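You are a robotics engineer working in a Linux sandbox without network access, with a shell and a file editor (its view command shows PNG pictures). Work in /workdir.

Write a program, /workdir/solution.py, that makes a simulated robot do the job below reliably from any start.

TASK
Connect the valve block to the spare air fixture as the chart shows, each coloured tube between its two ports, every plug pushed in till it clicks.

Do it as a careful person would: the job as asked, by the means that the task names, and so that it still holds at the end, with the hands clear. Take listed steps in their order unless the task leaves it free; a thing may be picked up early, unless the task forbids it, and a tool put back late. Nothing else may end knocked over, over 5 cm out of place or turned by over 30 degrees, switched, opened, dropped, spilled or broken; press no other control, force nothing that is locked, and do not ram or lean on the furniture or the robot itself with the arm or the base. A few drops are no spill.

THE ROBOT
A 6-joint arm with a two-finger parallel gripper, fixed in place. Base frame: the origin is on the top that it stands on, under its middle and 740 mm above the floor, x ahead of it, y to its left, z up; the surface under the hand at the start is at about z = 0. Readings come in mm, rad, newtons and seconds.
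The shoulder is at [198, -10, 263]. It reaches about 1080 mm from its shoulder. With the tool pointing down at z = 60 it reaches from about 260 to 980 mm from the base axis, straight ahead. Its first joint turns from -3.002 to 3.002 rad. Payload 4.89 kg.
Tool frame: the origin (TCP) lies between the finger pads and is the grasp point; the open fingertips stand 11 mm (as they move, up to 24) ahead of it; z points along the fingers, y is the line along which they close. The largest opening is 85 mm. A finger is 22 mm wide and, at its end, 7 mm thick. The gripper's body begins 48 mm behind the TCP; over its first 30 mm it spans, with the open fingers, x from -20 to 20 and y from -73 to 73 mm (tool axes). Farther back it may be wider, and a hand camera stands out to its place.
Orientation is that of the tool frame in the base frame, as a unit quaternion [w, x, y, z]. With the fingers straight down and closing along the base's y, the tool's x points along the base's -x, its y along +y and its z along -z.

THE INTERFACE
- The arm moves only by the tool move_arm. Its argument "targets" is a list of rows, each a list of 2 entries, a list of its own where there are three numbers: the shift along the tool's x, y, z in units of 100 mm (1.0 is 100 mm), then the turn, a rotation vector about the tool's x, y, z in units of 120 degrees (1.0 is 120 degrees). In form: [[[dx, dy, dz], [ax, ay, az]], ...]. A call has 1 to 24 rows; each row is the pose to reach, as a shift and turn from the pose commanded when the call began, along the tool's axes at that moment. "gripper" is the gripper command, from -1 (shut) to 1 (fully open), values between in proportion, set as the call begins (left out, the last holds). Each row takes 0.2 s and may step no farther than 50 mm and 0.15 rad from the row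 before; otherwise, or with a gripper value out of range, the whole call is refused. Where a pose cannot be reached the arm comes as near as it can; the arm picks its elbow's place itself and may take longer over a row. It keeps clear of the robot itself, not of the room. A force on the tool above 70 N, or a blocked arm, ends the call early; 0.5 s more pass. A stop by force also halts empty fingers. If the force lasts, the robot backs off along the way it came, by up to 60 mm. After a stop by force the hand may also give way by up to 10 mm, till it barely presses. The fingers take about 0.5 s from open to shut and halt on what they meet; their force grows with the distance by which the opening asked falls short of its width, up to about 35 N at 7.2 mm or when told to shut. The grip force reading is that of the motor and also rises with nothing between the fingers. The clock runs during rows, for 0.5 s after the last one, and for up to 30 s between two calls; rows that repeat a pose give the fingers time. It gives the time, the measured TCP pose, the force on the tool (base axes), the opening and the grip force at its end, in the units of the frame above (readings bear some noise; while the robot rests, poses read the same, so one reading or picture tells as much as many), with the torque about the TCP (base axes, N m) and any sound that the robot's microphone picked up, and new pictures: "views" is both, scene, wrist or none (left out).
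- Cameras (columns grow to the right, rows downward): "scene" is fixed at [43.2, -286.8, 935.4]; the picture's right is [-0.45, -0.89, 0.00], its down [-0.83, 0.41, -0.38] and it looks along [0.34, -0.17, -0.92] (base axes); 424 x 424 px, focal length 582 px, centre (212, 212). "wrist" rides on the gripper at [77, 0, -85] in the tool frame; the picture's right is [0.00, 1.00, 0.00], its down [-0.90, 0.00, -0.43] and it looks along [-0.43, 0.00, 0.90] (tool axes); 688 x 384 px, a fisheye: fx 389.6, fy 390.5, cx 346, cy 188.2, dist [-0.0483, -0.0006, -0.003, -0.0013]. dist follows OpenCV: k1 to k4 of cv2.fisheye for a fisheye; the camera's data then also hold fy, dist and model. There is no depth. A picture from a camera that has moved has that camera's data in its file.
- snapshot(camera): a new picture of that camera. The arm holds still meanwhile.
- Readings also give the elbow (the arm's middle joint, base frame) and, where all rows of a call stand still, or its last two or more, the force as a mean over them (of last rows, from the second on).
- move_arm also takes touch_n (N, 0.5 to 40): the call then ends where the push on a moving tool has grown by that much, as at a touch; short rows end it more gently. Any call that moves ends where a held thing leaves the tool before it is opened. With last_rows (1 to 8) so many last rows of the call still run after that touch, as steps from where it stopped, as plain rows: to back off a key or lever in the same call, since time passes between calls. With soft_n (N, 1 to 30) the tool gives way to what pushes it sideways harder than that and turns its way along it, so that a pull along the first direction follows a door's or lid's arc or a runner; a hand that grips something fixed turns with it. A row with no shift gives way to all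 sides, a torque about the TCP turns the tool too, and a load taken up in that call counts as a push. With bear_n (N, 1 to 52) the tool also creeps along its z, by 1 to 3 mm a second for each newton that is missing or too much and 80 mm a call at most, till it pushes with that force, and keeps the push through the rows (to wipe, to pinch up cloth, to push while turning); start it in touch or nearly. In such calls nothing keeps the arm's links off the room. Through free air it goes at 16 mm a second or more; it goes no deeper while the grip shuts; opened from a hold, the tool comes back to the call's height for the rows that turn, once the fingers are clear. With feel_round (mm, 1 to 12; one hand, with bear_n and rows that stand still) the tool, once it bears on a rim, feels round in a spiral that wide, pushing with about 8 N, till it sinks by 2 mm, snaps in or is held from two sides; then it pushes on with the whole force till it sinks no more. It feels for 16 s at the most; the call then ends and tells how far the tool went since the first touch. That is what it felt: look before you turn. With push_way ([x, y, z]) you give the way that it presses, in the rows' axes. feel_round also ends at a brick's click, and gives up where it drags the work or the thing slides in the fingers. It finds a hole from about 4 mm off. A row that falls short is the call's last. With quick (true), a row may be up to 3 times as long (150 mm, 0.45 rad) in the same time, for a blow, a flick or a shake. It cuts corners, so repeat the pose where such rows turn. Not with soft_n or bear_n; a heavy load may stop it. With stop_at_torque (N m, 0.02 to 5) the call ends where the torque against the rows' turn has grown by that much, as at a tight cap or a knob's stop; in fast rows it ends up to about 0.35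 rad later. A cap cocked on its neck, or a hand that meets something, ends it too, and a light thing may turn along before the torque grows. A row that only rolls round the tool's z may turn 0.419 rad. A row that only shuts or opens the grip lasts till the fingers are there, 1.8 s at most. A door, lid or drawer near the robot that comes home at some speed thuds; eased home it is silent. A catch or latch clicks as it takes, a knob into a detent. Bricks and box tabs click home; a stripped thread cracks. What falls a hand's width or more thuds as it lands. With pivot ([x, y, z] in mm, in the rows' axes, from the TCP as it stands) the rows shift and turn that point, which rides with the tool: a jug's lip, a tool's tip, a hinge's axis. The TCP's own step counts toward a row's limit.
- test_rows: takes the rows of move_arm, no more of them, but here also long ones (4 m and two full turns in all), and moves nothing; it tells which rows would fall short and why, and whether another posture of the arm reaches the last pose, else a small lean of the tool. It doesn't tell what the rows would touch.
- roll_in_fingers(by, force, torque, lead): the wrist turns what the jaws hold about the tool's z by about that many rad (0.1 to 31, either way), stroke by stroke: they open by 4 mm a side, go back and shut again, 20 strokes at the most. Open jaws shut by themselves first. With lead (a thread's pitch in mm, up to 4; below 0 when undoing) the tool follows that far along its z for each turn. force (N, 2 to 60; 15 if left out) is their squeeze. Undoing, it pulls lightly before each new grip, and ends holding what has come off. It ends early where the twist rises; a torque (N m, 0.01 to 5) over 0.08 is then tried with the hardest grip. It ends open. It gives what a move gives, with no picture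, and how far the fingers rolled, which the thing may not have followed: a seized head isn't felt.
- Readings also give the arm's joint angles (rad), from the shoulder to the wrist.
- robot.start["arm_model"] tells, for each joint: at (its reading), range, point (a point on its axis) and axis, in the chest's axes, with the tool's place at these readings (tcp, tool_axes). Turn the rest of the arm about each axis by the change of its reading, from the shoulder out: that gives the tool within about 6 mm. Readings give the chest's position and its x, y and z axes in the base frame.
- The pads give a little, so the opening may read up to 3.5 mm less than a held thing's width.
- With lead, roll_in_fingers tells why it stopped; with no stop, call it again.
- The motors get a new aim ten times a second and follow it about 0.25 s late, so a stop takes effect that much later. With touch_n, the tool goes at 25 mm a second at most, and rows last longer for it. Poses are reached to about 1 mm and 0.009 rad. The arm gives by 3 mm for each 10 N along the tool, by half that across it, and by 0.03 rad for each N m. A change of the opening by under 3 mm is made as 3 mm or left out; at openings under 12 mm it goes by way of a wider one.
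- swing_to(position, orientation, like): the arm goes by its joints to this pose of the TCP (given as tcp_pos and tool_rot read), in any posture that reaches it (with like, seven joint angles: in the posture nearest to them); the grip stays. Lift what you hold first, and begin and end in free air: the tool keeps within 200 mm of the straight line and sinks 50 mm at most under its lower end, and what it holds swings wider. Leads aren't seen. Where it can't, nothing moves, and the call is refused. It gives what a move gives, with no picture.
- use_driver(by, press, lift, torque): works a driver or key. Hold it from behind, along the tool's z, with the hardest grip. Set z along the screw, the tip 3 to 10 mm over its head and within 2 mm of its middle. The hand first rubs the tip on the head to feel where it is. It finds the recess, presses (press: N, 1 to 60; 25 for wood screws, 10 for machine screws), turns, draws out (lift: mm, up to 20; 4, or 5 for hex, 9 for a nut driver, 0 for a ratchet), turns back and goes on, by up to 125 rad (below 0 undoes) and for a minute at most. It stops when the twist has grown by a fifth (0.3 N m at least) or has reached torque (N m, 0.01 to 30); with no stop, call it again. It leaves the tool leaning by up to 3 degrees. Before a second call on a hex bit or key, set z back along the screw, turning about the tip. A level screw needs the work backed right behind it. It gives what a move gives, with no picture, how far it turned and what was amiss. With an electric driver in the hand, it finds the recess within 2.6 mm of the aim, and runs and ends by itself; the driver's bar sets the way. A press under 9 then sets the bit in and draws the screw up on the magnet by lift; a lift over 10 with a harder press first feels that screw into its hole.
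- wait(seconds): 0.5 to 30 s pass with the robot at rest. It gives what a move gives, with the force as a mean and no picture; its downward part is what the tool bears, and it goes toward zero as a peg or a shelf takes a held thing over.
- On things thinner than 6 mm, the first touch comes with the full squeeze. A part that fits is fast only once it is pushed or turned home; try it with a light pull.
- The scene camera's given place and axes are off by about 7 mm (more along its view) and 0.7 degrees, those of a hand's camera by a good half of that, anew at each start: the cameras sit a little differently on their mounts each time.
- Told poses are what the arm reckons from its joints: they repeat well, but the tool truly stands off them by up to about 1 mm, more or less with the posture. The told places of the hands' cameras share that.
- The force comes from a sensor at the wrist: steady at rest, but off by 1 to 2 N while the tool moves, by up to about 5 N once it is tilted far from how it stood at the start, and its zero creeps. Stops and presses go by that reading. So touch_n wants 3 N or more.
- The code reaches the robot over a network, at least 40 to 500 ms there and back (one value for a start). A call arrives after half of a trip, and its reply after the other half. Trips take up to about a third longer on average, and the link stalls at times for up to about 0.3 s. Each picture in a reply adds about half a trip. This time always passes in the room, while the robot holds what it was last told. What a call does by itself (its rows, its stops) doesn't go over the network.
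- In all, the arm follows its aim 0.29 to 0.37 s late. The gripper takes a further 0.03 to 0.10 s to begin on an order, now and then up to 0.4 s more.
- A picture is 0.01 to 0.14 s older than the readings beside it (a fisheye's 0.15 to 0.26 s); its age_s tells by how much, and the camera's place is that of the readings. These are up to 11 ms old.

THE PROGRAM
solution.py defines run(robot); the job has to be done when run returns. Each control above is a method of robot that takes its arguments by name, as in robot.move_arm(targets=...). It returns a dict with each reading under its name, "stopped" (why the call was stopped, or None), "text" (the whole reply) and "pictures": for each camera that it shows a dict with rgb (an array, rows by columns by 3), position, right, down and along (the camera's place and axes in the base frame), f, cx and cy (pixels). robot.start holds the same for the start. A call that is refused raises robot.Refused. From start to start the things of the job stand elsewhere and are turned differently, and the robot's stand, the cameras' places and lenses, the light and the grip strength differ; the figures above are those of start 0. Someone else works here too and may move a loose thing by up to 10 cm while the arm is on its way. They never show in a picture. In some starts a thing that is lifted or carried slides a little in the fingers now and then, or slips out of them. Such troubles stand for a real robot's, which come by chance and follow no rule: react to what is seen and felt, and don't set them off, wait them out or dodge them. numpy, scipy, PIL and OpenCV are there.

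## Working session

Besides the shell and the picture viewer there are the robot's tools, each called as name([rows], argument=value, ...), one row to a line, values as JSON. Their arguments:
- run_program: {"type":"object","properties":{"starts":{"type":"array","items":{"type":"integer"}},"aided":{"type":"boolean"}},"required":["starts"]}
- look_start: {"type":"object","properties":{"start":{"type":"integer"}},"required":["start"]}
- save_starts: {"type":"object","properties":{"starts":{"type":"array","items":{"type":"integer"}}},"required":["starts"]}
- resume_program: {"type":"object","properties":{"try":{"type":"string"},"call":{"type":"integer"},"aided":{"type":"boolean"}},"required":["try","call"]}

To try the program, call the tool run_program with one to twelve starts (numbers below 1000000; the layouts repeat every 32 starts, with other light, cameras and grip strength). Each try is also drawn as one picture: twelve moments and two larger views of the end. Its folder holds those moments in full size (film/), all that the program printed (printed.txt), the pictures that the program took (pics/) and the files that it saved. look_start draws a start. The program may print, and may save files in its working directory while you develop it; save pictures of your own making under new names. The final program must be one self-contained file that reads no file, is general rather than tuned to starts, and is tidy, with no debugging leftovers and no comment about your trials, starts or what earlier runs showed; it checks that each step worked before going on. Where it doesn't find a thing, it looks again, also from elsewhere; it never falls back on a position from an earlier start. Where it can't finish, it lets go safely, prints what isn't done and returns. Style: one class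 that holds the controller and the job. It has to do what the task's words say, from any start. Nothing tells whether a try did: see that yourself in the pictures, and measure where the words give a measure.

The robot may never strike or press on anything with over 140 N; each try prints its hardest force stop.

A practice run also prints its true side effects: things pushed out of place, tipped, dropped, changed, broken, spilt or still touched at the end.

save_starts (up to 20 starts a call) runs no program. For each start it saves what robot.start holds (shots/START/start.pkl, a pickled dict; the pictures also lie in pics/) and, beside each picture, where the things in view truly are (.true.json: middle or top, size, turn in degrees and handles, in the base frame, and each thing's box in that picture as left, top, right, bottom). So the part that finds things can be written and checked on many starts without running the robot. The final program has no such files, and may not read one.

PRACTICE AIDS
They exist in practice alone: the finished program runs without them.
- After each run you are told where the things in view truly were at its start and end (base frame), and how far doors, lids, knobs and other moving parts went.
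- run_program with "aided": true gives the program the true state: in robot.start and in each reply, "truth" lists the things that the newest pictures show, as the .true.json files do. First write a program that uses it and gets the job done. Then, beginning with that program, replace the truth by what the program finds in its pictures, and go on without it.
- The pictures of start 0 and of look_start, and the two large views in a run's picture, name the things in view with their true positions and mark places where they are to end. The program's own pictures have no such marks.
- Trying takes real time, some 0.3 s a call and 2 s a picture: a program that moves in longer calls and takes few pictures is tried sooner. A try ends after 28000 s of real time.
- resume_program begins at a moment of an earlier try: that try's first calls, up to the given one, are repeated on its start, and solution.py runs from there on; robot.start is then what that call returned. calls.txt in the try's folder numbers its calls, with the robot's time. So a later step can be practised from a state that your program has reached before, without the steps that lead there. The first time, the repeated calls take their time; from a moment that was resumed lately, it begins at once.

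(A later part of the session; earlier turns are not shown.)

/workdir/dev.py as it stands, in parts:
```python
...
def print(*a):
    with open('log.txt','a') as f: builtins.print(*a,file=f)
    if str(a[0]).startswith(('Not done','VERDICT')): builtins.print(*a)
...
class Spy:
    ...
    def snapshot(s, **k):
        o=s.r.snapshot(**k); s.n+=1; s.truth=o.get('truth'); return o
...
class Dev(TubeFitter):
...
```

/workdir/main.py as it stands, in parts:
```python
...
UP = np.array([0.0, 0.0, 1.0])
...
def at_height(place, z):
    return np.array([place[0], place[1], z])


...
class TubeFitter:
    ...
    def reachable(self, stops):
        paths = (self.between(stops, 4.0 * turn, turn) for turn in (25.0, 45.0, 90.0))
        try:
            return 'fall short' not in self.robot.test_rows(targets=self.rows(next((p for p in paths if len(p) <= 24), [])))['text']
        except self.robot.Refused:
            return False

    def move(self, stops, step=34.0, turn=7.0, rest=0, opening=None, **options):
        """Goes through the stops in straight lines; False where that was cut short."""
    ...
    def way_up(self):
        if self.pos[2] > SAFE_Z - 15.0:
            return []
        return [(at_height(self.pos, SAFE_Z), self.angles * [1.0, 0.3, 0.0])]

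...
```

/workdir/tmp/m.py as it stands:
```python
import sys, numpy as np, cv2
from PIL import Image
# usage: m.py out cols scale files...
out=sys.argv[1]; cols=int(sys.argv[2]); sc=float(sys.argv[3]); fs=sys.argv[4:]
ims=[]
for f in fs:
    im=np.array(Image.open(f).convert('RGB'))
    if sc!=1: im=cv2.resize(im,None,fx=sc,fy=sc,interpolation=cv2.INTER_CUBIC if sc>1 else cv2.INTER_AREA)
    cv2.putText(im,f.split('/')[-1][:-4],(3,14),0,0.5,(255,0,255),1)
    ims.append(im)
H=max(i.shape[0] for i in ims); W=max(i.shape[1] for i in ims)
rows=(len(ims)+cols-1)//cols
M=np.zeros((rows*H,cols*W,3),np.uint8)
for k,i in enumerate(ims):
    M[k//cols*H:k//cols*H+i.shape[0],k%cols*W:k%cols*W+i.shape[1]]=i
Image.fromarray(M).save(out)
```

```bash
cd /workdir; sed -n 775,900p main.py; cat dev.py; cat tmp/res.py tmp/e3.py tmp/s.sh
```

```text
        def taken(lane):
            points = np.array([self.beside(FIXTURE, u, lane + v, 4.0) for u in np.r_[-160:-90:5, -90:200:20] for v in range(-30, 31, 4)])
            return sum(self.gather(view, colour, points)[:, 2].sum() for view in views)

        lane = min(lanes, key=taken)
        found = self.measure(colour, min(grasps, key=lambda grasp: grasp.cost).plug)
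        grasp = found and self.plan_grasp(*found, slants)
        if grasp and self.take(colour, grasp):
            if self.raise_tube():
                self.lay_loose(colour, lane)
            else:
                self.put_down()

    def plug_first_end(self, colour, index, attempt):
        """Picks up a loose tube, plugs it into the fixture and leaves its other end lying to the side."""
        port, out = self.ports[FIXTURE, index], pointing(self.side_of(index))
        plugs, pictures = self.find_loose(colour, index, 45.0 if attempt else 14.0)
        grasps = [grasp for grasp in (self.plan_grasp(plug, pictures, (45.0, 52.0)) for plug in plugs) if grasp]
        grasp = None
        for rough in sorted(grasps, key=lambda rough: rough.cost):
            found = self.measure(colour, rough.plug)
            if not found:
                return False
            grasp = self.plan_grasp(*found, (45.0, 52.0))
            if grasp and grasp.clutter < 4.0:
                break
            grasp = None
        if grasp is None:
            self.move_aside(colour, plugs, pictures)
            return False
        if not self.take(colour, grasp):
            return False

        def way_in(azimuth):
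            return [self.carrying(tip, azimuth, dip) for tip, dip in (
                (at_height(port + 150.0 * out, 360.0), 70.0), (port + 150.0 * out + 90.0 * UP, 90.0),
                (port + 110.0 * out + 40.0 * UP, 90.0), (port + 25.0 * UP, 90.0))]

        if self.raise_tube():
            # The hanging tube turns the plug a little in the fingers.
            self.held.tip += 1.5 * pointing(0.0, self.held.slant)
            turns = ((15.0, 20.0, 50.0, -18.0, -15.0)[index] + more for more in (0.0, 8.0, -8.0, 16.0, -16.0, 24.0, -24.0, 32.0))
            azimuth = self.facing_port(port, [self.ahead + 180.0 + turn for turn in turns], way_in)
            if azimuth is not None and self.carry(way_in(azimuth)) and self.push_in(port, azimuth):
                self.let_go()
                return True
        if self.holding() and self.carry([(at_height(self.pos, 400.0), self.angles * [1.0, 0.2, 0.0])]):
            self.lay_loose(colour, -240.0)
        else:
            self.put_down()
        return False

    def find_tied(self, colour, index, all_round):
        """Looks round the fixture port for the free end of the tube in it: (plug, pictures) or None."""
        anchor, side = self.ports[FIXTURE, index], self.side_of(index) - self.ahead
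        for turn in (side, 0.0) + (1.8 * side, -side, 180.0, -1.8 * side) * all_round:
            spot = at_height(anchor + 200.0 * pointing(self.ahead + (0.8 * turn if abs(turn) < 90.0 else turn)), 20.0)
            pictures = self.look(spot, self.ahead + turn, 315.0)
            for plug in self.find_plugs(pictures, colour, spot, 150.0, 130.0):
                offset = plug[:3] - anchor
                if 90.0 < np.linalg.norm(offset[:2]) < 280.0 and pointing(*plug[3:]) @ pointing(bearing(offset)) > -0.3:
                    close = np.linalg.norm(plug[:3] - spot) < 80.0 and abs(nearest_turn(plug[3] - self.ahead - turn, 0.0)) < 40.0
                    found = (plug, pictures) if close else self.measure(colour, plug)
                    if found and self.likeness(found[1], colour, found[0]) > 0.4:
                        return found
        return None

    def plug_second_end(self, colour, index, valve_index, attempt):
        """Takes the free end of a tube that sits in the fixture and arches it over into the valve block."""
        anchor, port = self.ports[FIXTURE, index], self.ports[VALVE, valve_index]
        rest = self.ahead + 0.8 * (self.side_of(index) - self.ahead)
        found = self.find_tied(colour, index, all_round=attempt >= 2)
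        grasp = found and self.plan_grasp(*found, (35.0, 28.0), tied=True)
        if not grasp or grasp.clutter > 10.0 + 5.0 * attempt:
            grasp = found and attempt % 2 and self.plan_grasp(*found, (50.0, 70.0, 90.0, -70.0, -90.0), tied=True)
            if grasp and self.take(colour, grasp):
                self.lay_tied(anchor, rest)
            else:
                self.steer_tube(index)
            return False
        if not self.take(colour, grasp):
            return False
        line, span = nearest_turn(bearing(port - anchor), self.ahead), np.linalg.norm((port - anchor)[:2])

        def way_in(azimuth):
            return [self.carrying(at_height(anchor + (span + 55.0) * pointing(line), 170.0), 0.5 * (line + azimuth), 45.0),
                    self.carrying(at_height(anchor + (span + 20.0) * pointing(line), 110.0), azimuth, 80.0),
                    self.carrying(port + 25.0 * UP, azimuth, 90.0)]

        if self.carry(self.swing(anchor, line)):
            turn = np.clip(line - self.ahead, -15.0, 15.0)
            azimuth = self.facing_port(port, [self.ahead + turn, self.ahead, self.ahead - turn], way_in)
            if azimuth is not None and self.carry(way_in(azimuth)) and self.push_in(port, azimuth):
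                self.let_go()
                return True
        self.lay_tied(anchor, rest)
        return False

    # ---- the job

    def run(self):
        if not self.survey():
            print('Not done: the valve block and the fixture were not found.')
            return
        chart = self.read_chart()
        if chart is None:
            print('Not done: the chart could not be read.')
            return
        for colour in sorted(chart, key=lambda colour: (2, 1, 0, 3, 4).index(chart[colour][0])):
            index, valve_index = chart[colour]
            name = f'the {colour} tube ({valve_index + 1} to {"ABCDE"[index]})'
            if not any(self.plug_first_end(colour, index, attempt) for attempt in range(8)):
                print(f'Not done: {name} is not plugged in.')
            elif not any(self.plug_second_end(colour, index, valve_index, attempt) for attempt in range(8)):
                print(f'Not done: {name} is plugged into the fixture only.')
        self.move(self.way_up() + [view_of(self.ports.mean((0, 1)), self.ahead + 90.0, -12.0, 400.0)], opening=85.0)


def run(robot):
    TubeFitter(robot).run()


# ---------------------------------------------------------------- development wrapper
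import pickle, time, traceback
np.set_printoptions(precision=1, suppress=True, linewidth=200)
import builtins
def print(*a):
    with open('log.txt','a') as f: builtins.print(*a,file=f)
    if str(a[0]).startswith(('Not done','VERDICT')): builtins.print(*a)
def brief(o):
    return [l[:110] for l in o['text'].split('\n') if l and not l.startswith(('time','tcp_pos','tool_rot','force:','wrist_t','finger','joint','elbow','chest','mean f','truth'))]
class Spy:
    def __init__(s, r): s.r=r; s.start=r.start; s.Refused=r.Refused; s.n=0; s.truth=None
    def move_arm(s, **k):
        o=s.r.move_arm(**k); s.n+=1
        if o['stopped'] or 'out of reach' in o['text'] or o.get('heard') or 'bear_n' in k:
            print('   ! call',s.n,'t',o['time'],'pos',np.array(o['tcp_pos']),'F',o['force'],'gap',o['finger_gap'],[l for l in brief(o) if 'it sank and bears' not in l])
        return o
    def snapshot(s, **k):
        o=s.r.snapshot(**k); s.n+=1; s.truth=o.get('truth'); return o
    def test_rows(s, **k):
        s.n+=1; o=s.r.test_rows(**k); s.last=o['text']; return o
    def wait(s, **k):
        s.n+=1; return s.r.wait(**k)
class Dev(TubeFitter):
    k=0
    def snap(s):
        p=super().snap(); p['truth']=s.robot.truth; p['n']=s.robot.n; return p
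    def save(s,tag,**d):
        s.k+=1
        if 'pictures' in d: d['pictures']=[{k:v for k,v in p.items() if k!='maps'} for p in d['pictures']]
        pickle.dump(dict(d,mount=s.mount,ports=s.ports,ahead=s.ahead,chart_side=s.chart_side),open(f'{s.k:03d}_{tag}.pkl','wb'))
    def true(s,pictures,colour,near):
        T=[t for p in pictures[::-1] for t in (p.get('truth') or []) if t['name']==colour+' plug']
        return min(T,key=lambda t:np.linalg.norm(t['centre']-near)) if T else None
    def err(s,pictures,colour,plug):
        c=plug[:3]+8*pointing(*plug[3:]); t=s.true(pictures,colour,c)
        if t is None: return ''
        return 'err %s dip %.0f'%(c-t['centre'],abs(plug[4])-abs(90-t.get('tilt',0)))
    def survey(s):
        r=super().survey(); print('survey',r,s.mount,None if s.ports is None else s.ports[:,2].tolist(),round(s.ahead,1)); return r
    def chart_in(s,p):
        r=super().chart_in(p); s.save('chart',pictures=[p]); print('chart',r,s.chart_side); return r
    def find_plugs(s,pictures,colour,centre,half,top):
        r=super().find_plugs(pictures,colour,centre,half,top)
        s.save('find',pictures=pictures,colour=colour,centre=centre,half=half,top=top)
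        print('  find',s.k,colour,half,'n',s.robot.n,'|'.join(' %.2f %s %s '%(s.likeness(pictures,colour,p),p.round(0),s.err(pictures,colour,p)) for p in r)); return r
    def take(s,colour,g):
        r=super().take(colour,g); s.colour=colour
        print('  take',r,'n',s.robot.n,'slant',g.slant,'kind',g.kind,'depth',g.depth,'open',g.opening,'clut %.1f'%g.clutter,'gap',s.now['finger_gap'],s.held.tip if r else '')
        if r: s.inhand('taken')
        return r
    def inhand(s,tag):
        p=s.snap(); sl=np.radians(s.held.slant); way=s.rot@np.array([np.sin(sl),0,np.cos(sl)]); c=s.tip-20*way
        s.save('hand',pictures=[p],colour=s.colour,held=vars(s.held),tag_=tag)
        t=s.true([p],s.colour,c)
        if t: print('    inhand',tag,'n',s.robot.n,'true-est tool',s.rot.T@(t['centre']-c),'tilt',t.get('tilt',0),'est %.0f'%np.degrees(np.arccos(-way[2])))
    def push_in(s,port,az):
        s.inhand('over')
        r=super().push_in(port,az); print('  push',r,'n',s.robot.n,'az',round(az),'tip-port',s.tip-port,'ang',s.angles); return r
    def holds_fast(s,u):
        f=s.now['force'][2]; z=s.pos[2]; r=super().holds_fast(u); print('    pull dz %.1f'%(s.pos[2]-z),u,f,s.now['force'][2],r); return r
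    def push_standing(s,*a):
        r=super().push_standing(*a); print('  STANDING',r); return r
    def steer_tube(s,*a):
        print('  STEER'); return super().steer_tube(*a)
    def still_there(s,*a):
        r=super().still_there(*a)
        if not r: print('  NOT THERE',s.robot.n,[t['centre'] for t in s.robot.truth or [] if t['name']==a[0]+' plug'])
        return r
    def plug_first_end(s,c,i,k):
        print('== first',c,'n',s.robot.n,'t',s.now['time']); return super().plug_first_end(c,i,k)
    def plug_second_end(s,c,i,j,k):
        print('== second',c,'n',s.robot.n,'t',s.now['time']); return super().plug_second_end(c,i,j,k)
    def move_aside(s,*a):
        print('  ASIDE',a[0]); return super().move_aside(*a)
    def facing_port(s,port,azs,w):
        r=super().facing_port(port,azs,w)
        if r!=azs[0]: print('  FACING',r,s.robot.last[:200])
        return r
    def lay_tied(s,*a):
        print('  LAY TIED'); return super().lay_tied(*a)
    def lay_loose(s,*a):
        print('  LAY LOOSE',a); return super().lay_loose(*a)
def verdict(c):
    T=set()
    for az in (90,200):
        p=c.snap_from(view_of(c.ports.mean((0,1)),c.ahead+az,-12.,450.))
        T|={(t['name'][:-5],)+tuple(t['centre']) for t in (p or {}).get('truth') or [] if 'plug' in t['name']}
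    want={'red':(1,0),'blue':(3,1),'yellow':(0,2),'black':(4,3),'white':(2,4)}
    bad=[(k,b) for k,v in want.items() for b in (0,1) if not any(t[0]==k and np.linalg.norm(np.array(t[1:])-c.ports[b,v[b]]-[0,0,6.2])<2.2 for t in T)]
    print('VERDICT','ok' if not bad else bad)
def run(robot):
    c=Dev(Spy(robot)); c.run(); verdict(c)

def make(robot,f,cls=None):
    d=pickle.load(open(f,'rb')); cls=cls or Dev
    c=cls.__new__(cls); c.robot=Spy(robot); c.now=robot.start; c.shoulder=np.array([60,0,263.]); c.last_seen={}
    c.mount=d['mount']; c.ports=d['ports']; c.ahead=d['ahead']; c.chart_side=d['chart_side']; c.held=SimpleNamespace(**d['held']) if 'held' in d else None; c.colour=d.get('colour')
    return c
def where(s,tag,colour,index,side=True):
    a=s.ports[0,index]
    p=s.snap_from(view_of(s.ports.mean((0,1))+[30,40,0],s.ahead+90,-12.,400.))
    q=s.snap_from(view_of(a+[80,80,40],s.ahead+140,40.,380.)) if side else None
    T={tuple(t['centre']):t for r in (p,q) if r for t in r['truth'] if t['name']==colour+' plug' and np.linalg.norm(t['centre']-a)>30}.values()
    print('WHERE',tag,'n',s.robot.n,[(t['centre'],t.get('tilt'),'az %.0f r %.0f'%(bearing(t['centre']-a),np.linalg.norm((t['centre']-a)[:2]))) for t in T])
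    cv2.imwrite(f'w_{s.robot.n:03d}_{tag}.png',np.hstack([r['rgb'][:,100:600,::-1] for r in (p,q) if r]))
def to_hover(c,index,vi,azimuth):
    anchor,port=c.ports[0,index],c.ports[1,vi]
    line, span = nearest_turn(bearing(port - anchor), c.ahead), np.linalg.norm((port - anchor)[:2])
    c.carry(c.swing(anchor,line)+[c.carrying(at_height(anchor + (span + 55.0) * pointing(line), 170.0), 0.5 * (line + azimuth), 45.0),
                    c.carrying(at_height(anchor + (span + 20.0) * pointing(line), 110.0), azimuth, 80.0),
                    c.carrying(port + 25.0 * UP, azimuth, 90.0),c.carrying(port + 5.0 * UP, azimuth, 90.0)])
    c.robot.wait(seconds=10)
def regrasp(c,colour,index):
    f=c.find_tied(colour,index,False); g=f and c.plan_grasp(*f,(35.,28.),tied=True)
    return bool(g and c.take(colour,g))

def run(robot):
    c=make(robot,'/workdir/tmp/st.pkl'); anchor=c.ports[0,2]
    to_hover(c,2,4,-15.); c.lay_tied(anchor,53.); where(c,'laid','white',2)
    if not regrasp(c,'white',2): return
    to_hover(c,2,4,-15.)
    out=pointing(60.)
    c.carry(c.swing(anchor,60.)+[c.carrying(at_height(anchor + r * out, z), 60., dip) for r,z,dip in ((235,170,0),(265,80,5),(250,30,15),(235,14,25))])
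    print(c.now['force']); c.put_down(); where(c,'stretched','white',2)
    if not regrasp(c,'white',2): return
    to_hover(c,2,4,-15.); c.let_go(); where(c,'dropped','white',2)
    c.steer_tube(2); where(c,'steered','white',2)
#!/bin/bash
# short log
grep -v "pull dz\|inhand taken" /workdir/runs/$1/log.txt | sed -e "s/; the commanded pose is now the measured one//; s/the tool went since the first touch/went/; s/true-est tool//" | cut -c1-${2:-200}
```

View /workdir/start0/pics/000_scene.png

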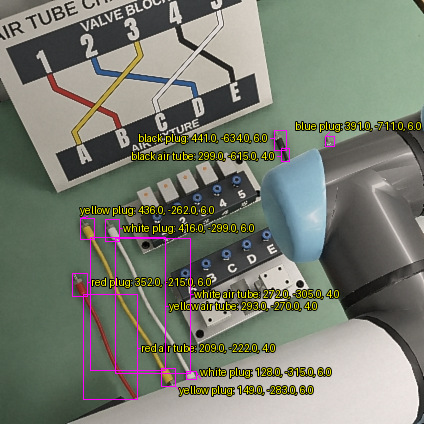

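```bash
cd /workdir; ls runs; tmp/s.sh 020_start3 190 | head -150
```

```text
002_start1
004_start0
005_start0
006_start2
007_start0
008_start0
009_start0
009_start1
010_start0
011_start0
012_start1
013_start0
013_start3
014_start3
015_start0
016_start0
016_start3
017_start0
018_start0
019_start0
020_start0
020_start15
020_start3
020_start7
021_start3
022_start3
survey True [-1.2  0.4 -0.5 -0.2 -0.2 -0.2] [[280.5279282367966, -545.0797252370351, 53.04150970795274], [385.41594719509527, -545.123920994221, 56.95380247824716]] -0.0
chart {'red': (1, 0), 'blue': (3, 1), 'yellow': (0, 2), 'black': (4, 3), 'white': (2, 4)} -4.0
== first white n 16 t 34.4
  find 2 white 330.0 n 23  0.99 [ 494. -229.    6.    1.    0.] err [ 0.6 -0.   0.2] dip 0 | 0.94 [ 222. -238.    6.  184.    0.] err [ 0.7 -0.3  0.2] dip 0 
  find 3 white 40.0 n 33  0.96 [ 493. -229.    6.    2.    0.] err [ 0.3 -0.2  0.2] dip 0 
  take True n 39 slant 52.0 kind (52.0, 0, 0.0) depth 5.3 open 24.0 clut 0.0 gap 14.0 [14.4 -0.  38.5]
    inhand over n 47  [-0.5  0.4  1.1] tilt 1 est 0
   ! call 50 t 97.7 pos [ 266.5 -562.6   73.3] F [2.1, -0.5, 1.6] gap 14.0 ['went: [-1.0, -0.9, -11.4]', 'heard: snap']
  push True n 51 az 230 tip-port [  0.4  -0.4 -13.4] ang [229.7  55.6  -0. ]
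== second white n 54 t 104.7
  find 6 white 150.0 n 62  0.93 [ 416. -377.   15.   65.   28.] err [1.1 1.2 0.5] dip 2 
  STEER
== second white n 71 t 143.8
  find 7 white 150.0 n 79  0.97 [ 405. -367.   14.   70.   25.] err [ 0.  -0.7  0.8] dip 2 
  take True n 84 slant 35.0 kind (35.0, 0, 0.0) depth 10.0 open 24.0 clut 0.0 gap 13.7 [10.9 -0.  38.1]
    inhand over n 90  [-4.8 -0.4 17.2] tilt 16 est 0
   ! call 93 t 194.1 pos [ 402.  -620.4   76.1] F [-0.8, 0.2, -0.5] gap 12.1 ['went: [3.4, 0.0, -12.6]']
   ! call 94 t 196.5 pos [ 403.6 -620.8   74.6] F [-1.0, 6.2, 24.4] gap 12.1 []
   ! call 95 t 198.9 pos [ 404.4 -621.2   73.2] F [0.3, 8.4, 34.7] gap 12.1 []
   ! call 99 t 216.4 pos [ 403.3 -620.9   74.9] F [-0.5, -0.3, -0.1] gap 12.1 ['went: [4.7, -0.7, -4.9]']
   ! call 103 t 240.7 pos [ 403.8 -621.3   74.4] F [1.8, -3.5, 5.6] gap 12.1 ['went: [9.2, -1.3, -8.3]']
   ! call 107 t 258.6 pos [ 403.6 -621.4   74.5] F [-1.1, 0.6, 1.4] gap 12.1 ['went: [7.5, -0.5, -7.0]']
  push False n 108 az -15 tip-port [ 4.7  0.4 10.1] ang [-15.3  37.2   0.7]
  LAY TIED
== second white n 113 t 276.9
  find 10 white 150.0 n 120 
  find 11 white 150.0 n 127  0.63 [ 398. -392.   28.   40.   78.] err [1.9 1.9 0.1] dip -11 
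  find 12 white 40.0 n 134 
  find 13 white 150.0 n 141 
  find 14 white 150.0 n 156 
  find 15 white 150.0 n 164 
  find 16 white 150.0 n 171 
  STEER
== second white n 178 t 374.4
  find 17 white 150.0 n 186  0.81 [ 388. -386.   23.  344.   50.] err [1.9 0.1 0.9] dip 4 
  find 18 white 40.0 n 193  0.78 [ 387. -386.   23.  345.   48.] err [1.4 0.2 0.6] dip 2 
  take True n 198 slant 35.0 kind (35.0, 0, 0.0) depth 10.0 open 24.0 clut 0.0 gap 12.5 [11.4 -0.  38.1]
    inhand over n 204  [-2.3 -0.   3.1] tilt 6 est 0
   ! call 207 t 429.4 pos [ 401.4 -621.7   80.3] F [-1.1, 0.3, 0.1] gap 12.1 ['went: [3.1, -1.1, -11.9]', 'heard: snap']
  push True n 208 az -15 tip-port [  0.8  -0.2 -13.1] ang [-15.3  40.    0.5]
== first red n 211 t 436.5
  find 21 red 330.0 n 218  0.94 [ 419. -312.    6.  343.   -0.] err [ 0.6 -0.1  0.2] dip 0 | 0.89 [ 156. -236.    6.  165.   -0.] err [-0.3  0.4  0.2] dip 0 
  find 22 red 40.0 n 230  0.99 [ 157. -237.    6.  165.   -0.] err [ 0.4 -0.5  0.2] dip 0 
   ! call 232 t 463.0 pos [ 166.  -239.8  147.9] F [0.0, 0.9, -1.6] gap 24.6 ['stops so far: 1', "stopped in row 10: the arm was blocked (arm near the robot's body)"]
  take False n 233 slant 45.0 kind (45.0, 0, 0.0) depth 5.3 open 24.0 clut 0.0 gap 24.6 
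== first red n 233 t 464.6
  find 23 red 330.0 n 240  0.94 [ 419. -312.    6.  343.   -0.] err [ 0.7 -0.   0.2] dip 0 | 0.92 [ 157. -236.    6.  165.   -0.] err [-0.2  0.4  0.2] dip 0 
  find 24 red 40.0 n 252  0.98 [ 157. -237.    6.  165.   -0.] err [ 0.  -0.6  0.2] dip 0 
  take True n 257 slant 45.0 kind (45.0, 0, 0.0) depth 5.3 open 24.0 clut 0.0 gap 14.0 [12.6 -0.  39.6]
   ! call 260 t 498.8 pos [ 189.8 -245.5  135.7] F [-0.3, 0.5, -1.0] gap 0.0 ['stops so far: 1', 'stopped in row 6: the held thing left the tool']
== first red n 263 t 503.3
  find 26 red 330.0 n 270  0.94 [ 414. -310.    6.  344.   -0.] err [1.8 0.7 0.2] dip 0 | 0.93 [ 152. -234.    6.  165.   -0.] err [0.9 0.9 0.2] dip 0 
  find 27 red 40.0 n 282  1.00 [ 151. -235.    6.  164.   -0.] err [ 0.4 -0.3  0.2] dip 0 
   ! call 284 t 530.8 pos [ 160.9 -237.6  142.2] F [-0.4, 0.7, -2.1] gap 24.6 ['stops so far: 2', "stopped in row 12: the arm was blocked (arm near the robot's body)"]
  take False n 285 slant 45.0 kind (45.0, 0, 0.0) depth 5.3 open 24.0 clut 0.1 gap 24.6 
== first red n 285 t 532.4
  find 28 red 330.0 n 292  0.93 [ 414. -310.    6.  344.   -0.] err [1.7 0.6 0.2] dip 0 | 0.92 [ 151. -234.    6.  165.   -0.] err [0.7 0.8 0.2] dip 0 
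  find 29 red 40.0 n 304  0.98 [ 151. -236.    6.  164.   -0.] err [ 0.3 -0.4  0.2] dip 0 
   ! call 306 t 560.0 pos [ 160.7 -238.7  141.8] F [-0.8, 0.8, -2.0] gap 24.2 ['stops so far: 3', "stopped in row 12: the arm was blocked (arm near the robot's body)"]
  take False n 307 slant 45.0 kind (45.0, 0, 0.0) depth 5.3 open 24.0 clut 0.0 gap 24.2 
== first red n 307 t 561.6
  find 30 red 330.0 n 314  0.93 [ 414. -310.    6.  344.   -0.] err [1.5 1.  0.2] dip 0 | 0.92 [ 151. -235.    6.  165.   -0.] err [0.2 0.4 0.2] dip 0 
  find 31 red 40.0 n 326  0.98 [ 151. -236.    6.  165.   -0.] err [ 0.3 -0.5  0.2] dip 0 
   ! call 328 t 588.4 pos [ 161.1 -237.2  156. ] F [-0.4, 0.1, -1.4] gap 24.2 ['stops so far: 4', "stopped in row 11: the arm was blocked (arm near the robot's body)"]
  take False n 329 slant 45.0 kind (45.0, 0, 0.0) depth 5.3 open 24.0 clut 0.0 gap 24.2 
== first red n 329 t 590.0
  find 32 red 330.0 n 336  0.94 [ 414. -310.    6.  344.   -0.] err [1.8 0.6 0.2] dip 0 | 0.93 [ 151. -234.    6.  165.   -0.] err [0.5 0.8 0.2] dip 0 
  find 33 red 40.0 n 348  0.99 [ 151. -235.    6.  164.   -0.] err [ 0.6 -0.3  0.2] dip 0 
   ! call 350 t 616.6 pos [ 160.  -238.1  143.9] F [-0.2, 0.1, -2.3] gap 24.6 ['stops so far: 5', "stopped in row 12: the arm was blocked (arm near the robot's body)"]
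  take False n 351 slant 45.0 kind (45.0, 0, 0.0) depth 5.3 open 24.0 clut 0.0 gap 24.6 
== first red n 351 t 618.2
  find 34 red 330.0 n 358  0.94 [ 414. -310.    6.  344.   -0.] err [1.3 1.  0.2] dip 0 | 0.92 [ 151. -235.    6.  165.   -0.] err [0.2 0.4 0.2] dip 0 
  find 35 red 40.0 n 370  0.98 [ 151. -236.    6.  164.   -0.] err [ 0.3 -0.5  0.2] dip 0 
   ! call 372 t 644.6 pos [ 159.8 -238.6  145.1] F [-0.2, 0.7, -1.9] gap 24.6 ['stops so far: 6', "stopped in row 12: the arm was blocked (arm near the robot's body)"]
  take False n 373 slant 45.0 kind (45.0, 0, 0.0) depth 5.3 open 24.0 clut 0.0 gap 24.6 
== first red n 373 t 646.2
  find 36 red 330.0 n 380  0.93 [ 414. -310.    6.  344.   -0.] err [1.6 0.7 0.2] dip 0 | 0.93 [ 151. -234.    6.  165.   -0.] err [0.3 0.7 0.2] dip 0 
  find 37 red 40.0 n 392  0.98 [ 151. -236.    6.  165.   -0.] err [ 0.3 -0.6  0.2] dip 0 
   ! call 394 t 673.9 pos [ 161.  -238.8  146.8] F [-0.2, 0.2, -1.8] gap 23.8 ['stops so far: 7', "stopped in row 12: the arm was blocked (arm near the robot's body)"]
  take False n 395 slant 45.0 kind (45.0, 0, 0.0) depth 5.3 open 24.0 clut 0.0 gap 23.8 
Not done: the red tube (1 to B) is not plugged in.
== first yellow n 395 t 675.5
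  find 38 yellow 330.0 n 402  0.95 [ 438. -359.    6.   -3.   -0.] err [-1.   0.8  0.2] dip 0 | 0.92 [ 172. -326.    6.  167.   -0.] err [2.8 0.3 0.2] dip 0 
  find 39 yellow 40.0 n 411  0.98 [ 170. -328.    6.  167.   -0.] err [ 1.2 -0.8  0.2] dip 0 
  take True n 416 slant 45.0 kind (45.0, 0, 0.0) depth 5.3 open 24.0 clut 0.2 gap 14.0 [12.7  0.  40.1]
    inhand over n 423  [-0.3  0.6  2. ] tilt 1 est 0
   ! call 426 t 728.5 pos [ 260.7 -479.7   75.5] F [1.2, -0.8, 1.7] gap 14.0 ['went: [-2.6, -2.0, -15.8]', 'heard: snap', 'stops so far: 7']
  push True n 427 az 195 tip-port [  0.3  -0.6 -12.9] ang [196.2  49.6  -0.4]
== second yellow n 430 t 735.3
  find 42 yellow 150.0 n 438  1.00 [ 460. -365.   18.   47.   34.] err [ 0.8 -0.2  1.2] dip 2 
  take True n 443 slant 35.0 kind (35.0, 0, 0.0) depth 10.0 open 24.0 clut 0.0 gap 13.7 [11.3 -0.  37.9]
    inhand over n 449  [-1.9  0.7  1.8] tilt 3 est 0
   ! call 452 t 777.6 pos [ 400.2 -549.    80.6] F [0.3, 0.0, -0.6] gap 12.1 ['went: [2.2, -0.6, -13.3]', 'heard: snap', 'stops so far: 7']
  push True n 453 az -15 tip-port [  1.1  -0.1 -13.2] ang [-15.1  37.5   0.1]
== first blue n 456 t 784.0
  find 45 blue 330.0 n 463  0.97 [ 433. -684.    6.    9.    0.] err [-1.   0.6  0.2] dip 0 | 0.88 [ 165. -722.    6.  188.    0.] err [1.3 0.6 0.2] dip 0 
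  find 46 blue 40.0 n 471  0.93 [ 165. -724.    6.  188.   -0.] err [ 0.7 -0.6  0.2] dip 0 
  take True n 476 slant 45.0 kind (45.0, 0, 0.0) depth 5.3 open 24.0 clut 0.0 gap 14.0 [13.   0.  39.7]
    inhand over n 483  [0.1 0.6 0.9] tilt 3 est 0
   ! call 486 t 836.9 pos [ 261.9 -575.4   75.1] F [1.9, 0.3, 1.4] gap 14.0 ['went: [-2.1, 0.6, -11.0]', 'heard: snap', 'stops so far: 7']
  push True n 487 az 162 tip-port [  0.1  -0.7 -14. ] ang [161.7  48.4   0.4]
== second blue n 490 t 844.0
  find 49 blue 150.0 n 498  1.00 [ 452. -704.   18.  315.   36.] err [ 0.9 -0.3  0.8] dip 3 | 0.37 [ 278. -616.   49.  141.   51.] err [ -6.  -32.3 -16.7] dip -38 
  take True n 503 slant 35.0 kind (35.0, 0, 0.0) depth 10.0 open 24.0 clut 0.0 gap 14.0 [11.3 -0.  38.4]
    inhand over n 509  [ 0.3 -0.6  0.3] tilt 3 est 0
   ! call 512 t 888.0 pos [ 398.9 -505.8   80.5] F [-1.1, 0.2, -0.9] gap 13.7 ['went: [1.8, 0.3, -12.8]', 'heard: snap', 'stops so far: 7']
  push True n 513 az 15 tip-port [ -0.9  -0.4 -13.5] ang [15.  37.9  0.2]
== first black n 516 t 894.4
  find 52 black 330.0 n 523  0.71 [ 505. -792.    6.  347.    0.] err [0.7 1.  0.2] dip 0 | 0.67 [ 242. -732.    6.  168.   -0.] err [2.8 1.7 0.2] dip 0 
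  find 53 black 40.0 n 532  0.59 [ 505. -793.    6.  345.   -0.] err [0.8 0.  0.2] dip 0 
  take True n 537 slant 45.0 kind (45.0, 0, 0.0) depth 5.3 open 24.0 clut 0.0 gap 14.0 [12.3  0.  40.2]
    inhand over n 545  [ 1.1  0.1 -0.2] tilt 4 est 0
   ! call 548 t 951.5 pos [ 261.5 -612.8   75.1] F [1.0, 0.4, 1.3] gap 14.0 ['went: [-2.0, 0.1, -11.3]', 'heard: snap', 'stops so far: 7']
  push True n 549 az 165 tip-port [  1.3  -1.2 -13.8] ang [165.1  49.1   0. ]
== second black n 552 t 958.6
  find 56 black 150.0 n 560  0.55 [ 473. -719.   17.  330.   32.] err [2.  0.4 0.8] dip 4 
  take True n 565 slant 35.0 kind (35.0, 0, 0.0) depth 10.0 open 24.0 clut 0.0 gap 14.0 [11.5  0.  38. ]
    inhand over n 570  [-1.3 -0.7  1.3] tilt 6 est 0
   ! call 573 t 1001.2 pos [ 399.7 -577.3   79.7] F [-0.4, 1.8, -0.3] gap 14.0 ['went: [3.1, 1.0, -11.2]', 'heard: snap', 'stops so far: 7']
  push True n 574 az 15 tip-port [ -0.9  -0.4 -13.7] ang [14.6 40.  -0.3]
VERDICT [('red', 0), ('red', 1)]
```

```bash
cd /workdir; tmp/s.sh 020_start7 190 | head -90; cat tmp/lay.py; ls shots | wc -l
```

```text
survey True [-2.5  2.4  1.8 -0.3  0.5  0. ] [[280.94498297898406, -494.5685103888752, 52.33988387347329], [385.601935819956, -494.6912086592673, 56.394993732253155]] -0.1
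chart {'red': (1, 0), 'blue': (3, 1), 'yellow': (0, 2), 'black': (4, 3), 'white': (2, 4)} 1.0
== first white n 16 t 38.7
  find 2 white 330.0 n 23  1.00 [ 493. -190.    6.    6.    0.] err [-0.4 -0.7  0.2] dip 0 | 0.94 [ 224. -222.    6.  188.    0.] err [ 1.2 -0.9  0.2] dip 0 
  find 3 white 40.0 n 35  0.99 [ 224. -222.    6.  187.   -0.] err [ 1.4 -0.7  0.2] dip 0 
  take True n 40 slant 45.0 kind (45.0, 0, 0.0) depth 5.3 open 24.0 clut 0.1 gap 14.0 [13.   0.  40.2]
    inhand over n 47  [0.1 0.5 1.4] tilt 1 est 0
   ! call 50 t 101.8 pos [ 267.4 -510.1   77. ] F [0.3, -0.6, 1.2] gap 14.0 ['went: [-1.1, -1.1, -13.4]', 'heard: snap']
  push True n 51 az 230 tip-port [ -1.2  -0.3 -11.9] ang [229.7  47.5  -0.5]
== second white n 54 t 109.3
  find 6 white 150.0 n 62  0.89 [ 381. -311.   19.   63.   38.] err [ 0.2  0.5 -2.7] dip 1 
  take True n 67 slant 35.0 kind (35.0, 0, 0.0) depth 5.3 open 24.0 clut 1.0 gap 13.6 [ 8.6  0.  42.6]
    inhand over n 73  [-1.   0.5 11.3] tilt 12 est 0
   ! call 76 t 171.4 pos [ 401.4 -577.2   76.9] F [0.1, -1.0, -0.5] gap 12.0 ['went: [-1.3, -5.5, -15.2]']
   ! call 80 t 190.7 pos [ 401.8 -569.5   75.2] F [-0.8, -1.2, -0.4] gap 12.0 ['went: [0.6, -0.5, -3.3]']
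   ! call 81 t 193.3 pos [ 402.1 -569.7   74.9] F [-5.8, 6.3, 25.0] gap 12.0 []
   ! call 82 t 195.9 pos [ 402.9 -570.2   71.7] F [-4.4, 7.0, 33.2] gap 12.0 []
   ! call 86 t 213.8 pos [ 412.6 -569.8   72.1] F [0.1, -0.4, 0.9] gap 12.0 ['went: [9.1, 0.2, -3.1]']
   ! call 90 t 231.3 pos [ 406.8 -571.1   71.4] F [-1.6, -1.5, 0.0] gap 12.0 ['went: [1.8, -1.9, -5.2]']
   ! call 91 t 233.9 pos [ 407.8 -571.4   70.3] F [-3.7, 7.1, 26.5] gap 12.0 []
   ! call 92 t 236.5 pos [ 407.9 -571.5   70.2] F [-4.9, 8.5, 33.9] gap 12.0 []
  push False n 93 az -15 tip-port [ 1.1  1.4 -3.9] ang [-12.9  39.6   1.6]
  LAY TIED
== second white n 98 t 256.4
  find 9 white 150.0 n 105 
  find 10 white 150.0 n 112 
  STEER
== second white n 120 t 305.9
  find 11 white 150.0 n 128 
  find 12 white 150.0 n 135  0.36 [ 406. -372.   13.  133.   22.] err [-0.6  1.5 -0.2] dip -2 
  find 13 white 40.0 n 142  0.39 [ 408. -373.   13.  133.   23.] err [1.  0.2 0. ] dip -1 
  find 14 white 150.0 n 149 
  find 15 white 150.0 n 164 
  find 16 white 150.0 n 172 
  find 17 white 150.0 n 179 
  STEER
== second white n 186 t 422.9
  find 18 white 150.0 n 194 
  find 19 white 150.0 n 201 
  find 20 white 150.0 n 208 
  find 21 white 150.0 n 223 
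  find 22 white 150.0 n 231 
  find 23 white 150.0 n 238 
  STEER
== second white n 245 t 530.8
  find 24 white 150.0 n 253 
  find 25 white 150.0 n 260  0.40 [ 403. -371.   13.  132.   12.] err [0.4 1.6 0.9] dip -9 
  find 26 white 40.0 n 267 
  find 27 white 150.0 n 274 
  find 28 white 150.0 n 289 
  find 29 white 150.0 n 297 
  find 30 white 150.0 n 304 
  STEER
== second white n 311 t 648.5
  find 31 white 150.0 n 319  0.55 [ 391. -355.   25.  151.   60.] err [-0.3  3.5 -1.5] dip -1 
  find 32 white 40.0 n 326  0.77 [ 392. -357.   26.  165.   64.] err [ 0.2  1.3 -0.9] dip 3 
  take False n 334 slant 35.0 kind (35.0, 0, -12.0) depth 10.0 open 24.0 clut 1.0 gap 24.0 
== second white n 334 t 690.9
  find 33 white 150.0 n 341  0.36 [ 399. -369.   11.  132.   17.] err [-0.7  2.7 -0.7] dip -2 
  find 34 white 40.0 n 348 
  find 35 white 150.0 n 355 
  find 36 white 150.0 n 362 
  find 37 white 150.0 n 377 
  find 38 white 150.0 n 385 
  find 39 white 150.0 n 392 
  STEER
== second white n 399 t 807.2
  find 40 white 150.0 n 407  0.36 [ 399. -366.   10.  124.   16.] err [-2.5  7.  -2.2] dip -5 
  find 41 white 40.0 n 414  0.43 [ 389. -353.    6.  126.   10.] err [-12.3  20.5  -5.2] dip -11 
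  take False n 422 slant 70.0 kind (70.0, 0, 0.0) depth 5.3 open 24.0 clut 0.5 gap 24.0 
  STEER
Not done: the white tube (5 to C) is plugged into the fixture only.
== first red n 429 t 870.4
  find 42 red 330.0 n 437  0.92 [ 380. -342.    6.  319.    0.] err [ 0.6 -1.2 -0.8] dip -4 | 0.92 [ 137. -226.    6.  164.   -0.] err [0.  0.5 0.2] dip 0 
  ASIDE red
  find 43 red 40.0 n 468  0.96 [ 380. -342.    6.  318.    0.] err [ 0.2 -1.3 -0.8] dip -4 
  take True n 473 slant 60.0 kind (60.0, 0, 0.0) depth 5.3 open 24.0 clut 0.6 gap 14.0 [18.5 -0.  34.9]
   ! call 476 t 928.7 pos [ 363.6 -326.   114. ] F [-0.7, 0.7, 0.8] gap 0.0 ['stopped in row 5: the held thing left the tool']
== first red n 479 t 933.6
  find 45 red 330.0 n 486  0.95 [ 387. -339.    6.  331.    0.] err [ 1.  -0.9  0.2] dip -4 | 0.84 [ 138. -227.    5.  159.  -19.] err [0.4 1.1 2. ] dip 19 
  find 46 red 40.0 n 495  0.97 [ 387. -338.    6.  331.    0.] err [ 0.6 -0.1  0.2] dip -4 
  take True n 501 slant 52.0 kind (52.0, 0, 0.0) depth 5.3 open 19.0 clut 0.7 gap 14.0 [14.6 -0.  38.3]
    inhand over n 509  [ 0.1 -0.4  0. ] tilt 1 est 0
   ! call 512 t 1002.2 pos [ 260.6 -466.5   71.9] F [0.8, 0.6, 3.4] gap 14.0 ['went: [-1.2, -0.6, -14.5]', 'heard: snap']
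  push True n 513 az 200 tip-port [  0.6   0.6 -13.7] ang [199.9  56.5  -1.2]
== second red n 516 t 1010.3
  find 49 red 150.0 n 524  0.91 [ 448. -335.   14.   64.   25.] err [0.7 0.6 0.8] dip 2 | 0.42 [ 276. -464.   52.  231.   57.] err [ -6.7  -8.6 -13.3] dip -32 
  take True n 529 slant 35.0 kind (35.0, 0, 0.0) depth 10.0 open 24.0 clut 0.0 gap 12.4 [11.4 -0.  38.1]
    inhand over n 534  [-0.5  0.9  1. ] tilt 4 est 0
   ! call 537 t 1054.9 pos [ 399.  -419.    79.9] F [-1.4, 0.1, -0.1] gap 12.4 ['went: [2.0, 0.8, -13.1]', 'heard: snap']
import json, numpy as np
names=set()
for s in range(32):
    T={}
    for c in ['scene','wrist']:
        for t in json.load(open(f'shots/{s}/pics/000_{c}.true.json'))['things']:
            names.add(t['name'])
            if 'plug' in t['name']:
                T.setdefault(t['name'],set()).add(tuple(int(v) for v in t['centre'])+(int(t['tilt']),))
    print(s,' '.join(f"{k[:3]}{sorted(v)}".replace(' ','') for k,v in sorted(T.items())))
print(names)
32
```

```bash
cd /workdir; cat > tmp/e4.py <<'EOF'

def run(robot):
    c=Dev(Spy(robot)); c.move([(at_height(c.pos,330.),c.angles)],opening=24.)
    print(robot.start['arm_model'])
    for xy,az in (((160,-238),165.),((160,-238),195.),((130,-226),165.),((100,-260),180.),((200,-200),180.),((60,-300),180.),((140,-170),180.)):
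        a=np.array([az,-45.,0.]); hover=np.array([*xy,45.])
        way=[(at_height(hover,230.),a*[1,.5,.5]),(hover+45*UP,a),(hover,a)]
        c.move([(np.array([250,-330,260.]),np.array([180.,-10,0]))])
        ok=c.reachable(way); r=c.move(way,rest=1)
        print('GO',xy,az,ok,r,c.pos,c.angles,np.degrees(c.now['joint angles']),c.now['elbow'],c.robot.last[:200].replace('\n',' '))
        if not r: robot.snapshot(camera='scene')
        c.move(c.way_up())
EOF
cat main.py dev.py tmp/res.py tmp/e4.py > solution.py; grep -h "went" runs/020_start{0,15}/log.txt | grep -vc snap
```

```text
2
```

run_program(starts=[3])

```text
start 3: the program ran to its end; ended at 51 s after 34 calls; force stops 0; side effects: none; picture: runs/023_start3/film.png
truly, at the start (base frame, mm): red air tube middle [288.0, -272.0, 4.0]; red plug middle [426.0, -314.0, 6.0], turned -106.0 degrees; red plug middle [149.0, -234.0, 6.0], turned -106.0 degrees; blue air tube middle [299.0, -706.0, 4.0]; blue plug middle [442.0, -683.0, 6.0], turned -82.0 degrees; blue plug middle [156.0, -724.0, 6.0], turned -82.0 degrees; yellow air tube middle [302.0, -359.0, 4.0]; yellow plug middle [441.0, -396.0, 6.0], turned -104.0 degrees; yellow plug middle [162.0, -325.0, 6.0], turned -104.0 degrees; black air tube middle [371.0, -766.0, 4.0]; black plug middle [512.0, -795.0, 6.0], turned -103.0 degrees; black plug middle [231.0, -732.0, 6.0], turned -103.0 degrees; white air tube middle [357.0, -231.0, 4.0]; white plug middle [501.0, -229.0, 6.0], turned -88.0 degrees; white plug middle [213.0, -238.0, 6.0], turned -88.0 degrees; tube chart middle [617.0, -550.0, 133.0], turned -89.0 degrees
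truly, at the end (base frame, mm): red air tube middle [288.0, -272.0, 4.0]; red plug middle [426.0, -314.0, 6.0], turned -106.0 degrees; red plug middle [149.0, -234.0, 6.0], turned -106.0 degrees; blue air tube middle [299.0, -706.0, 4.0]; blue plug middle [442.0, -683.0, 6.0], turned -82.0 degrees; blue plug middle [156.0, -724.0, 6.0], turned -82.0 degrees; yellow air tube middle [302.0, -359.0, 4.0]; yellow plug middle [441.0, -396.0, 6.0], turned -104.0 degrees; yellow plug middle [162.0, -325.0, 6.0], turned -104.0 degrees; black air tube middle [371.0, -766.0, 4.0]; black plug middle [512.0, -795.0, 6.0], turned -103.0 degrees; black plug middle [231.0, -732.0, 6.0], turned -103.0 degrees; white air tube middle [357.0, -231.0, 4.0]; white plug middle [501.0, -229.0, 6.0], turned -88.0 degrees; white plug middle [213.0, -238.0, 6.0], turned -88.0 degrees; element retainer middle [180.0, -55.0, 10.0], turned -90.0 degrees
```

```bash
cd /workdir; cat runs/023_start3/log.txt | cut -c1-900; ls runs/023_start3/pics
```

```text
{'at': [-1.02014, 0.01222, 0.0, 1.94534, 1.95896, 1.56888, -1.01997], 'range': [[-2.96706, 2.96706], [-1.65806, 1.95477], [0.0, 0.0], [0.03491, 2.86234], [-1.15192, 4.76475], [-2.96706, 2.96706], [-3.05433, 3.05433]], 'point': [[60.0, 0.0, 0.0], [177.6, 72.2, 0.0], [177.6, 72.2, 0.0], [68.7, -0.8, 425.0], [258.7, -310.1, 277.1], [366.9, -243.7, 277.1], [419.4, -328.9, 177.3]], 'axis': [[0.0, 0.0, 1.0], [0.8521, 0.5233, 0.0], [0.0, 0.0, 0.0], [0.8521, 0.5233, 0.0], [-0.8521, -0.5233, 0.0], [-0.5233, 0.8521, -0.0014], [0.0024, -0.0002, -1.0]], 'slides': [False, False, False, False, False, False, False], 'tcp': [419.8, -328.9, 35.2], 'tool_axes': [[-1.0, 0.0001, -0.0024], [0.0001, 1.0, -0.0002], [0.0024, -0.0002, -1.0]]}
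   ! call 4 t 5.8 pos [ 160.4 -237.7  119.7] F [-0.7, 0.4, -1.2] gap 23.8 ["out of reach, approached as far as the arm can: row 9 (row 9: the arm would meet the robot's body; short by 29"]
GO (160, -238) 165.0 False False [ 160.4 -237.7  119.7] [165.2 -40.2  -0.1] [-68.8   7.7   0.  141.  122.1 121.5 -46.3] [87.0, -51.1, 684.1] would fall short: row 4, 5 (row 4: the arm would meet the robot's body; short by 29.0 mm and 0.087 rad; another posture of the arm reaches the last pose)
   ! call 8 t 12.5 pos [ 159.3 -237.5  120.2] F [-0.8, 1.2, -1.7] gap 23.8 ["out of reach, approached as far as the arm can: row 9 (row 9: the arm would meet the robot's body; short by 30"]
GO (160, -238) 195.0 False False [ 159.3 -237.5  120.2] [195.1 -40.2   0.1] [-63.    6.    0.  152.2 148.4 129.3 -74.7] [85.9, -36.0, 686.1] would fall short: row 4, 5 (row 4: the arm would meet the robot's body; short by 31.0 mm and 0.087 rad; another posture of the arm reaches the last pose)
   ! call 12 t 19.3 pos [ 129.9 -226.9  130.7] F [-0.4, 0.3, -1.3] gap 23.8 ["out of reach, approached as far as the arm can: row 9 (row 9: the arm would meet the robot's body; short by 13"]
GO (130, -226) 165.0 False False [ 129.9 -226.9  130.7] [164.9 -38.5   0.4] [-73.9   1.4   0.  146.1 125.5 122.5 -52.4] [70.0, -8.0, 687.9] would fall short: row 4, 5 (row 4: the arm would meet the robot's body; short by 41.0 mm and 0.122 rad; no clear posture reaches the last pose from here; it does with the tool turned by [-0.157, 0.419
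   ! call 16 t 26.3 pos [  99.9 -259.5   93.1] F [-1.1, 0.9, -2.1] gap 23.8 ["out of reach, approached as far as the arm can: row 10 (row 10: the arm would meet the robot's body; short by "]
GO (100, -260) 180.0 False False [  99.9 -259.5   93.1] [179.9 -44.6   0.1] [-74.7  16.    0.  150.4 151.8 132.6 -68.9] [97.9, -111.0, 672.0] would fall short: row 4, 5 (row 4: the arm would meet the robot's body; short by 4.0 mm and 0.017 rad; no clear posture reaches the last pose from here; it does with the tool turned by [0.262, 0.367, 
GO (200, -200) 180.0 True True [ 200.7 -200.5   44.2] [179.8 -44.6   0.2] [-54.   24.4   0.  143.5 137.9 124.7 -44.3] [169.1, -137.8, 649.9] every row is in reach
GO (60, -300) 180.0 True True [  60.8 -299.9   44. ] [179.9 -44.6   0.1] [-83.2  32.9   0.  149.  175.4 134.1 -80.6] [94.0, -229.2, 620.0] every row is in reach
   ! call 28 t 48.6 pos [ 140.2 -169.5  129.4] F [-1.1, 1.2, -1.1] gap 23.8 ["out of reach, approached as far as the arm can: row 10 (row 10: the arm would meet the robot's body; short by "]
GO (140, -170) 180.0 False False [ 140.2 -169.5  129.4] [180.  -38.4   0. ] [-64.2  -6.4   0.  154.7 129.3 124.1 -58.4] [46.1, 45.0, 685.0] would fall short: row 4, 5 (row 4: the arm would meet the robot's body; short by 41.0 mm and 0.122 rad; no clear posture reaches the last pose from here; it does with the tool turned by [-0.262, 0.367
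000_scene.json
000_scene.png
000_wrist.json
000_wrist.png
006_scene.json
006_scene.png
012_scene.json
012_scene.png
018_scene.json
018_scene.png
024_scene.json
024_scene.png
040_scene.json
040_scene.png
```

```bash
cd /workdir; python tmp/m.py tmp/a.png 3 1.0 runs/023_start3/pics/{006,018,040}_scene.png
```

```text
(no output)
```

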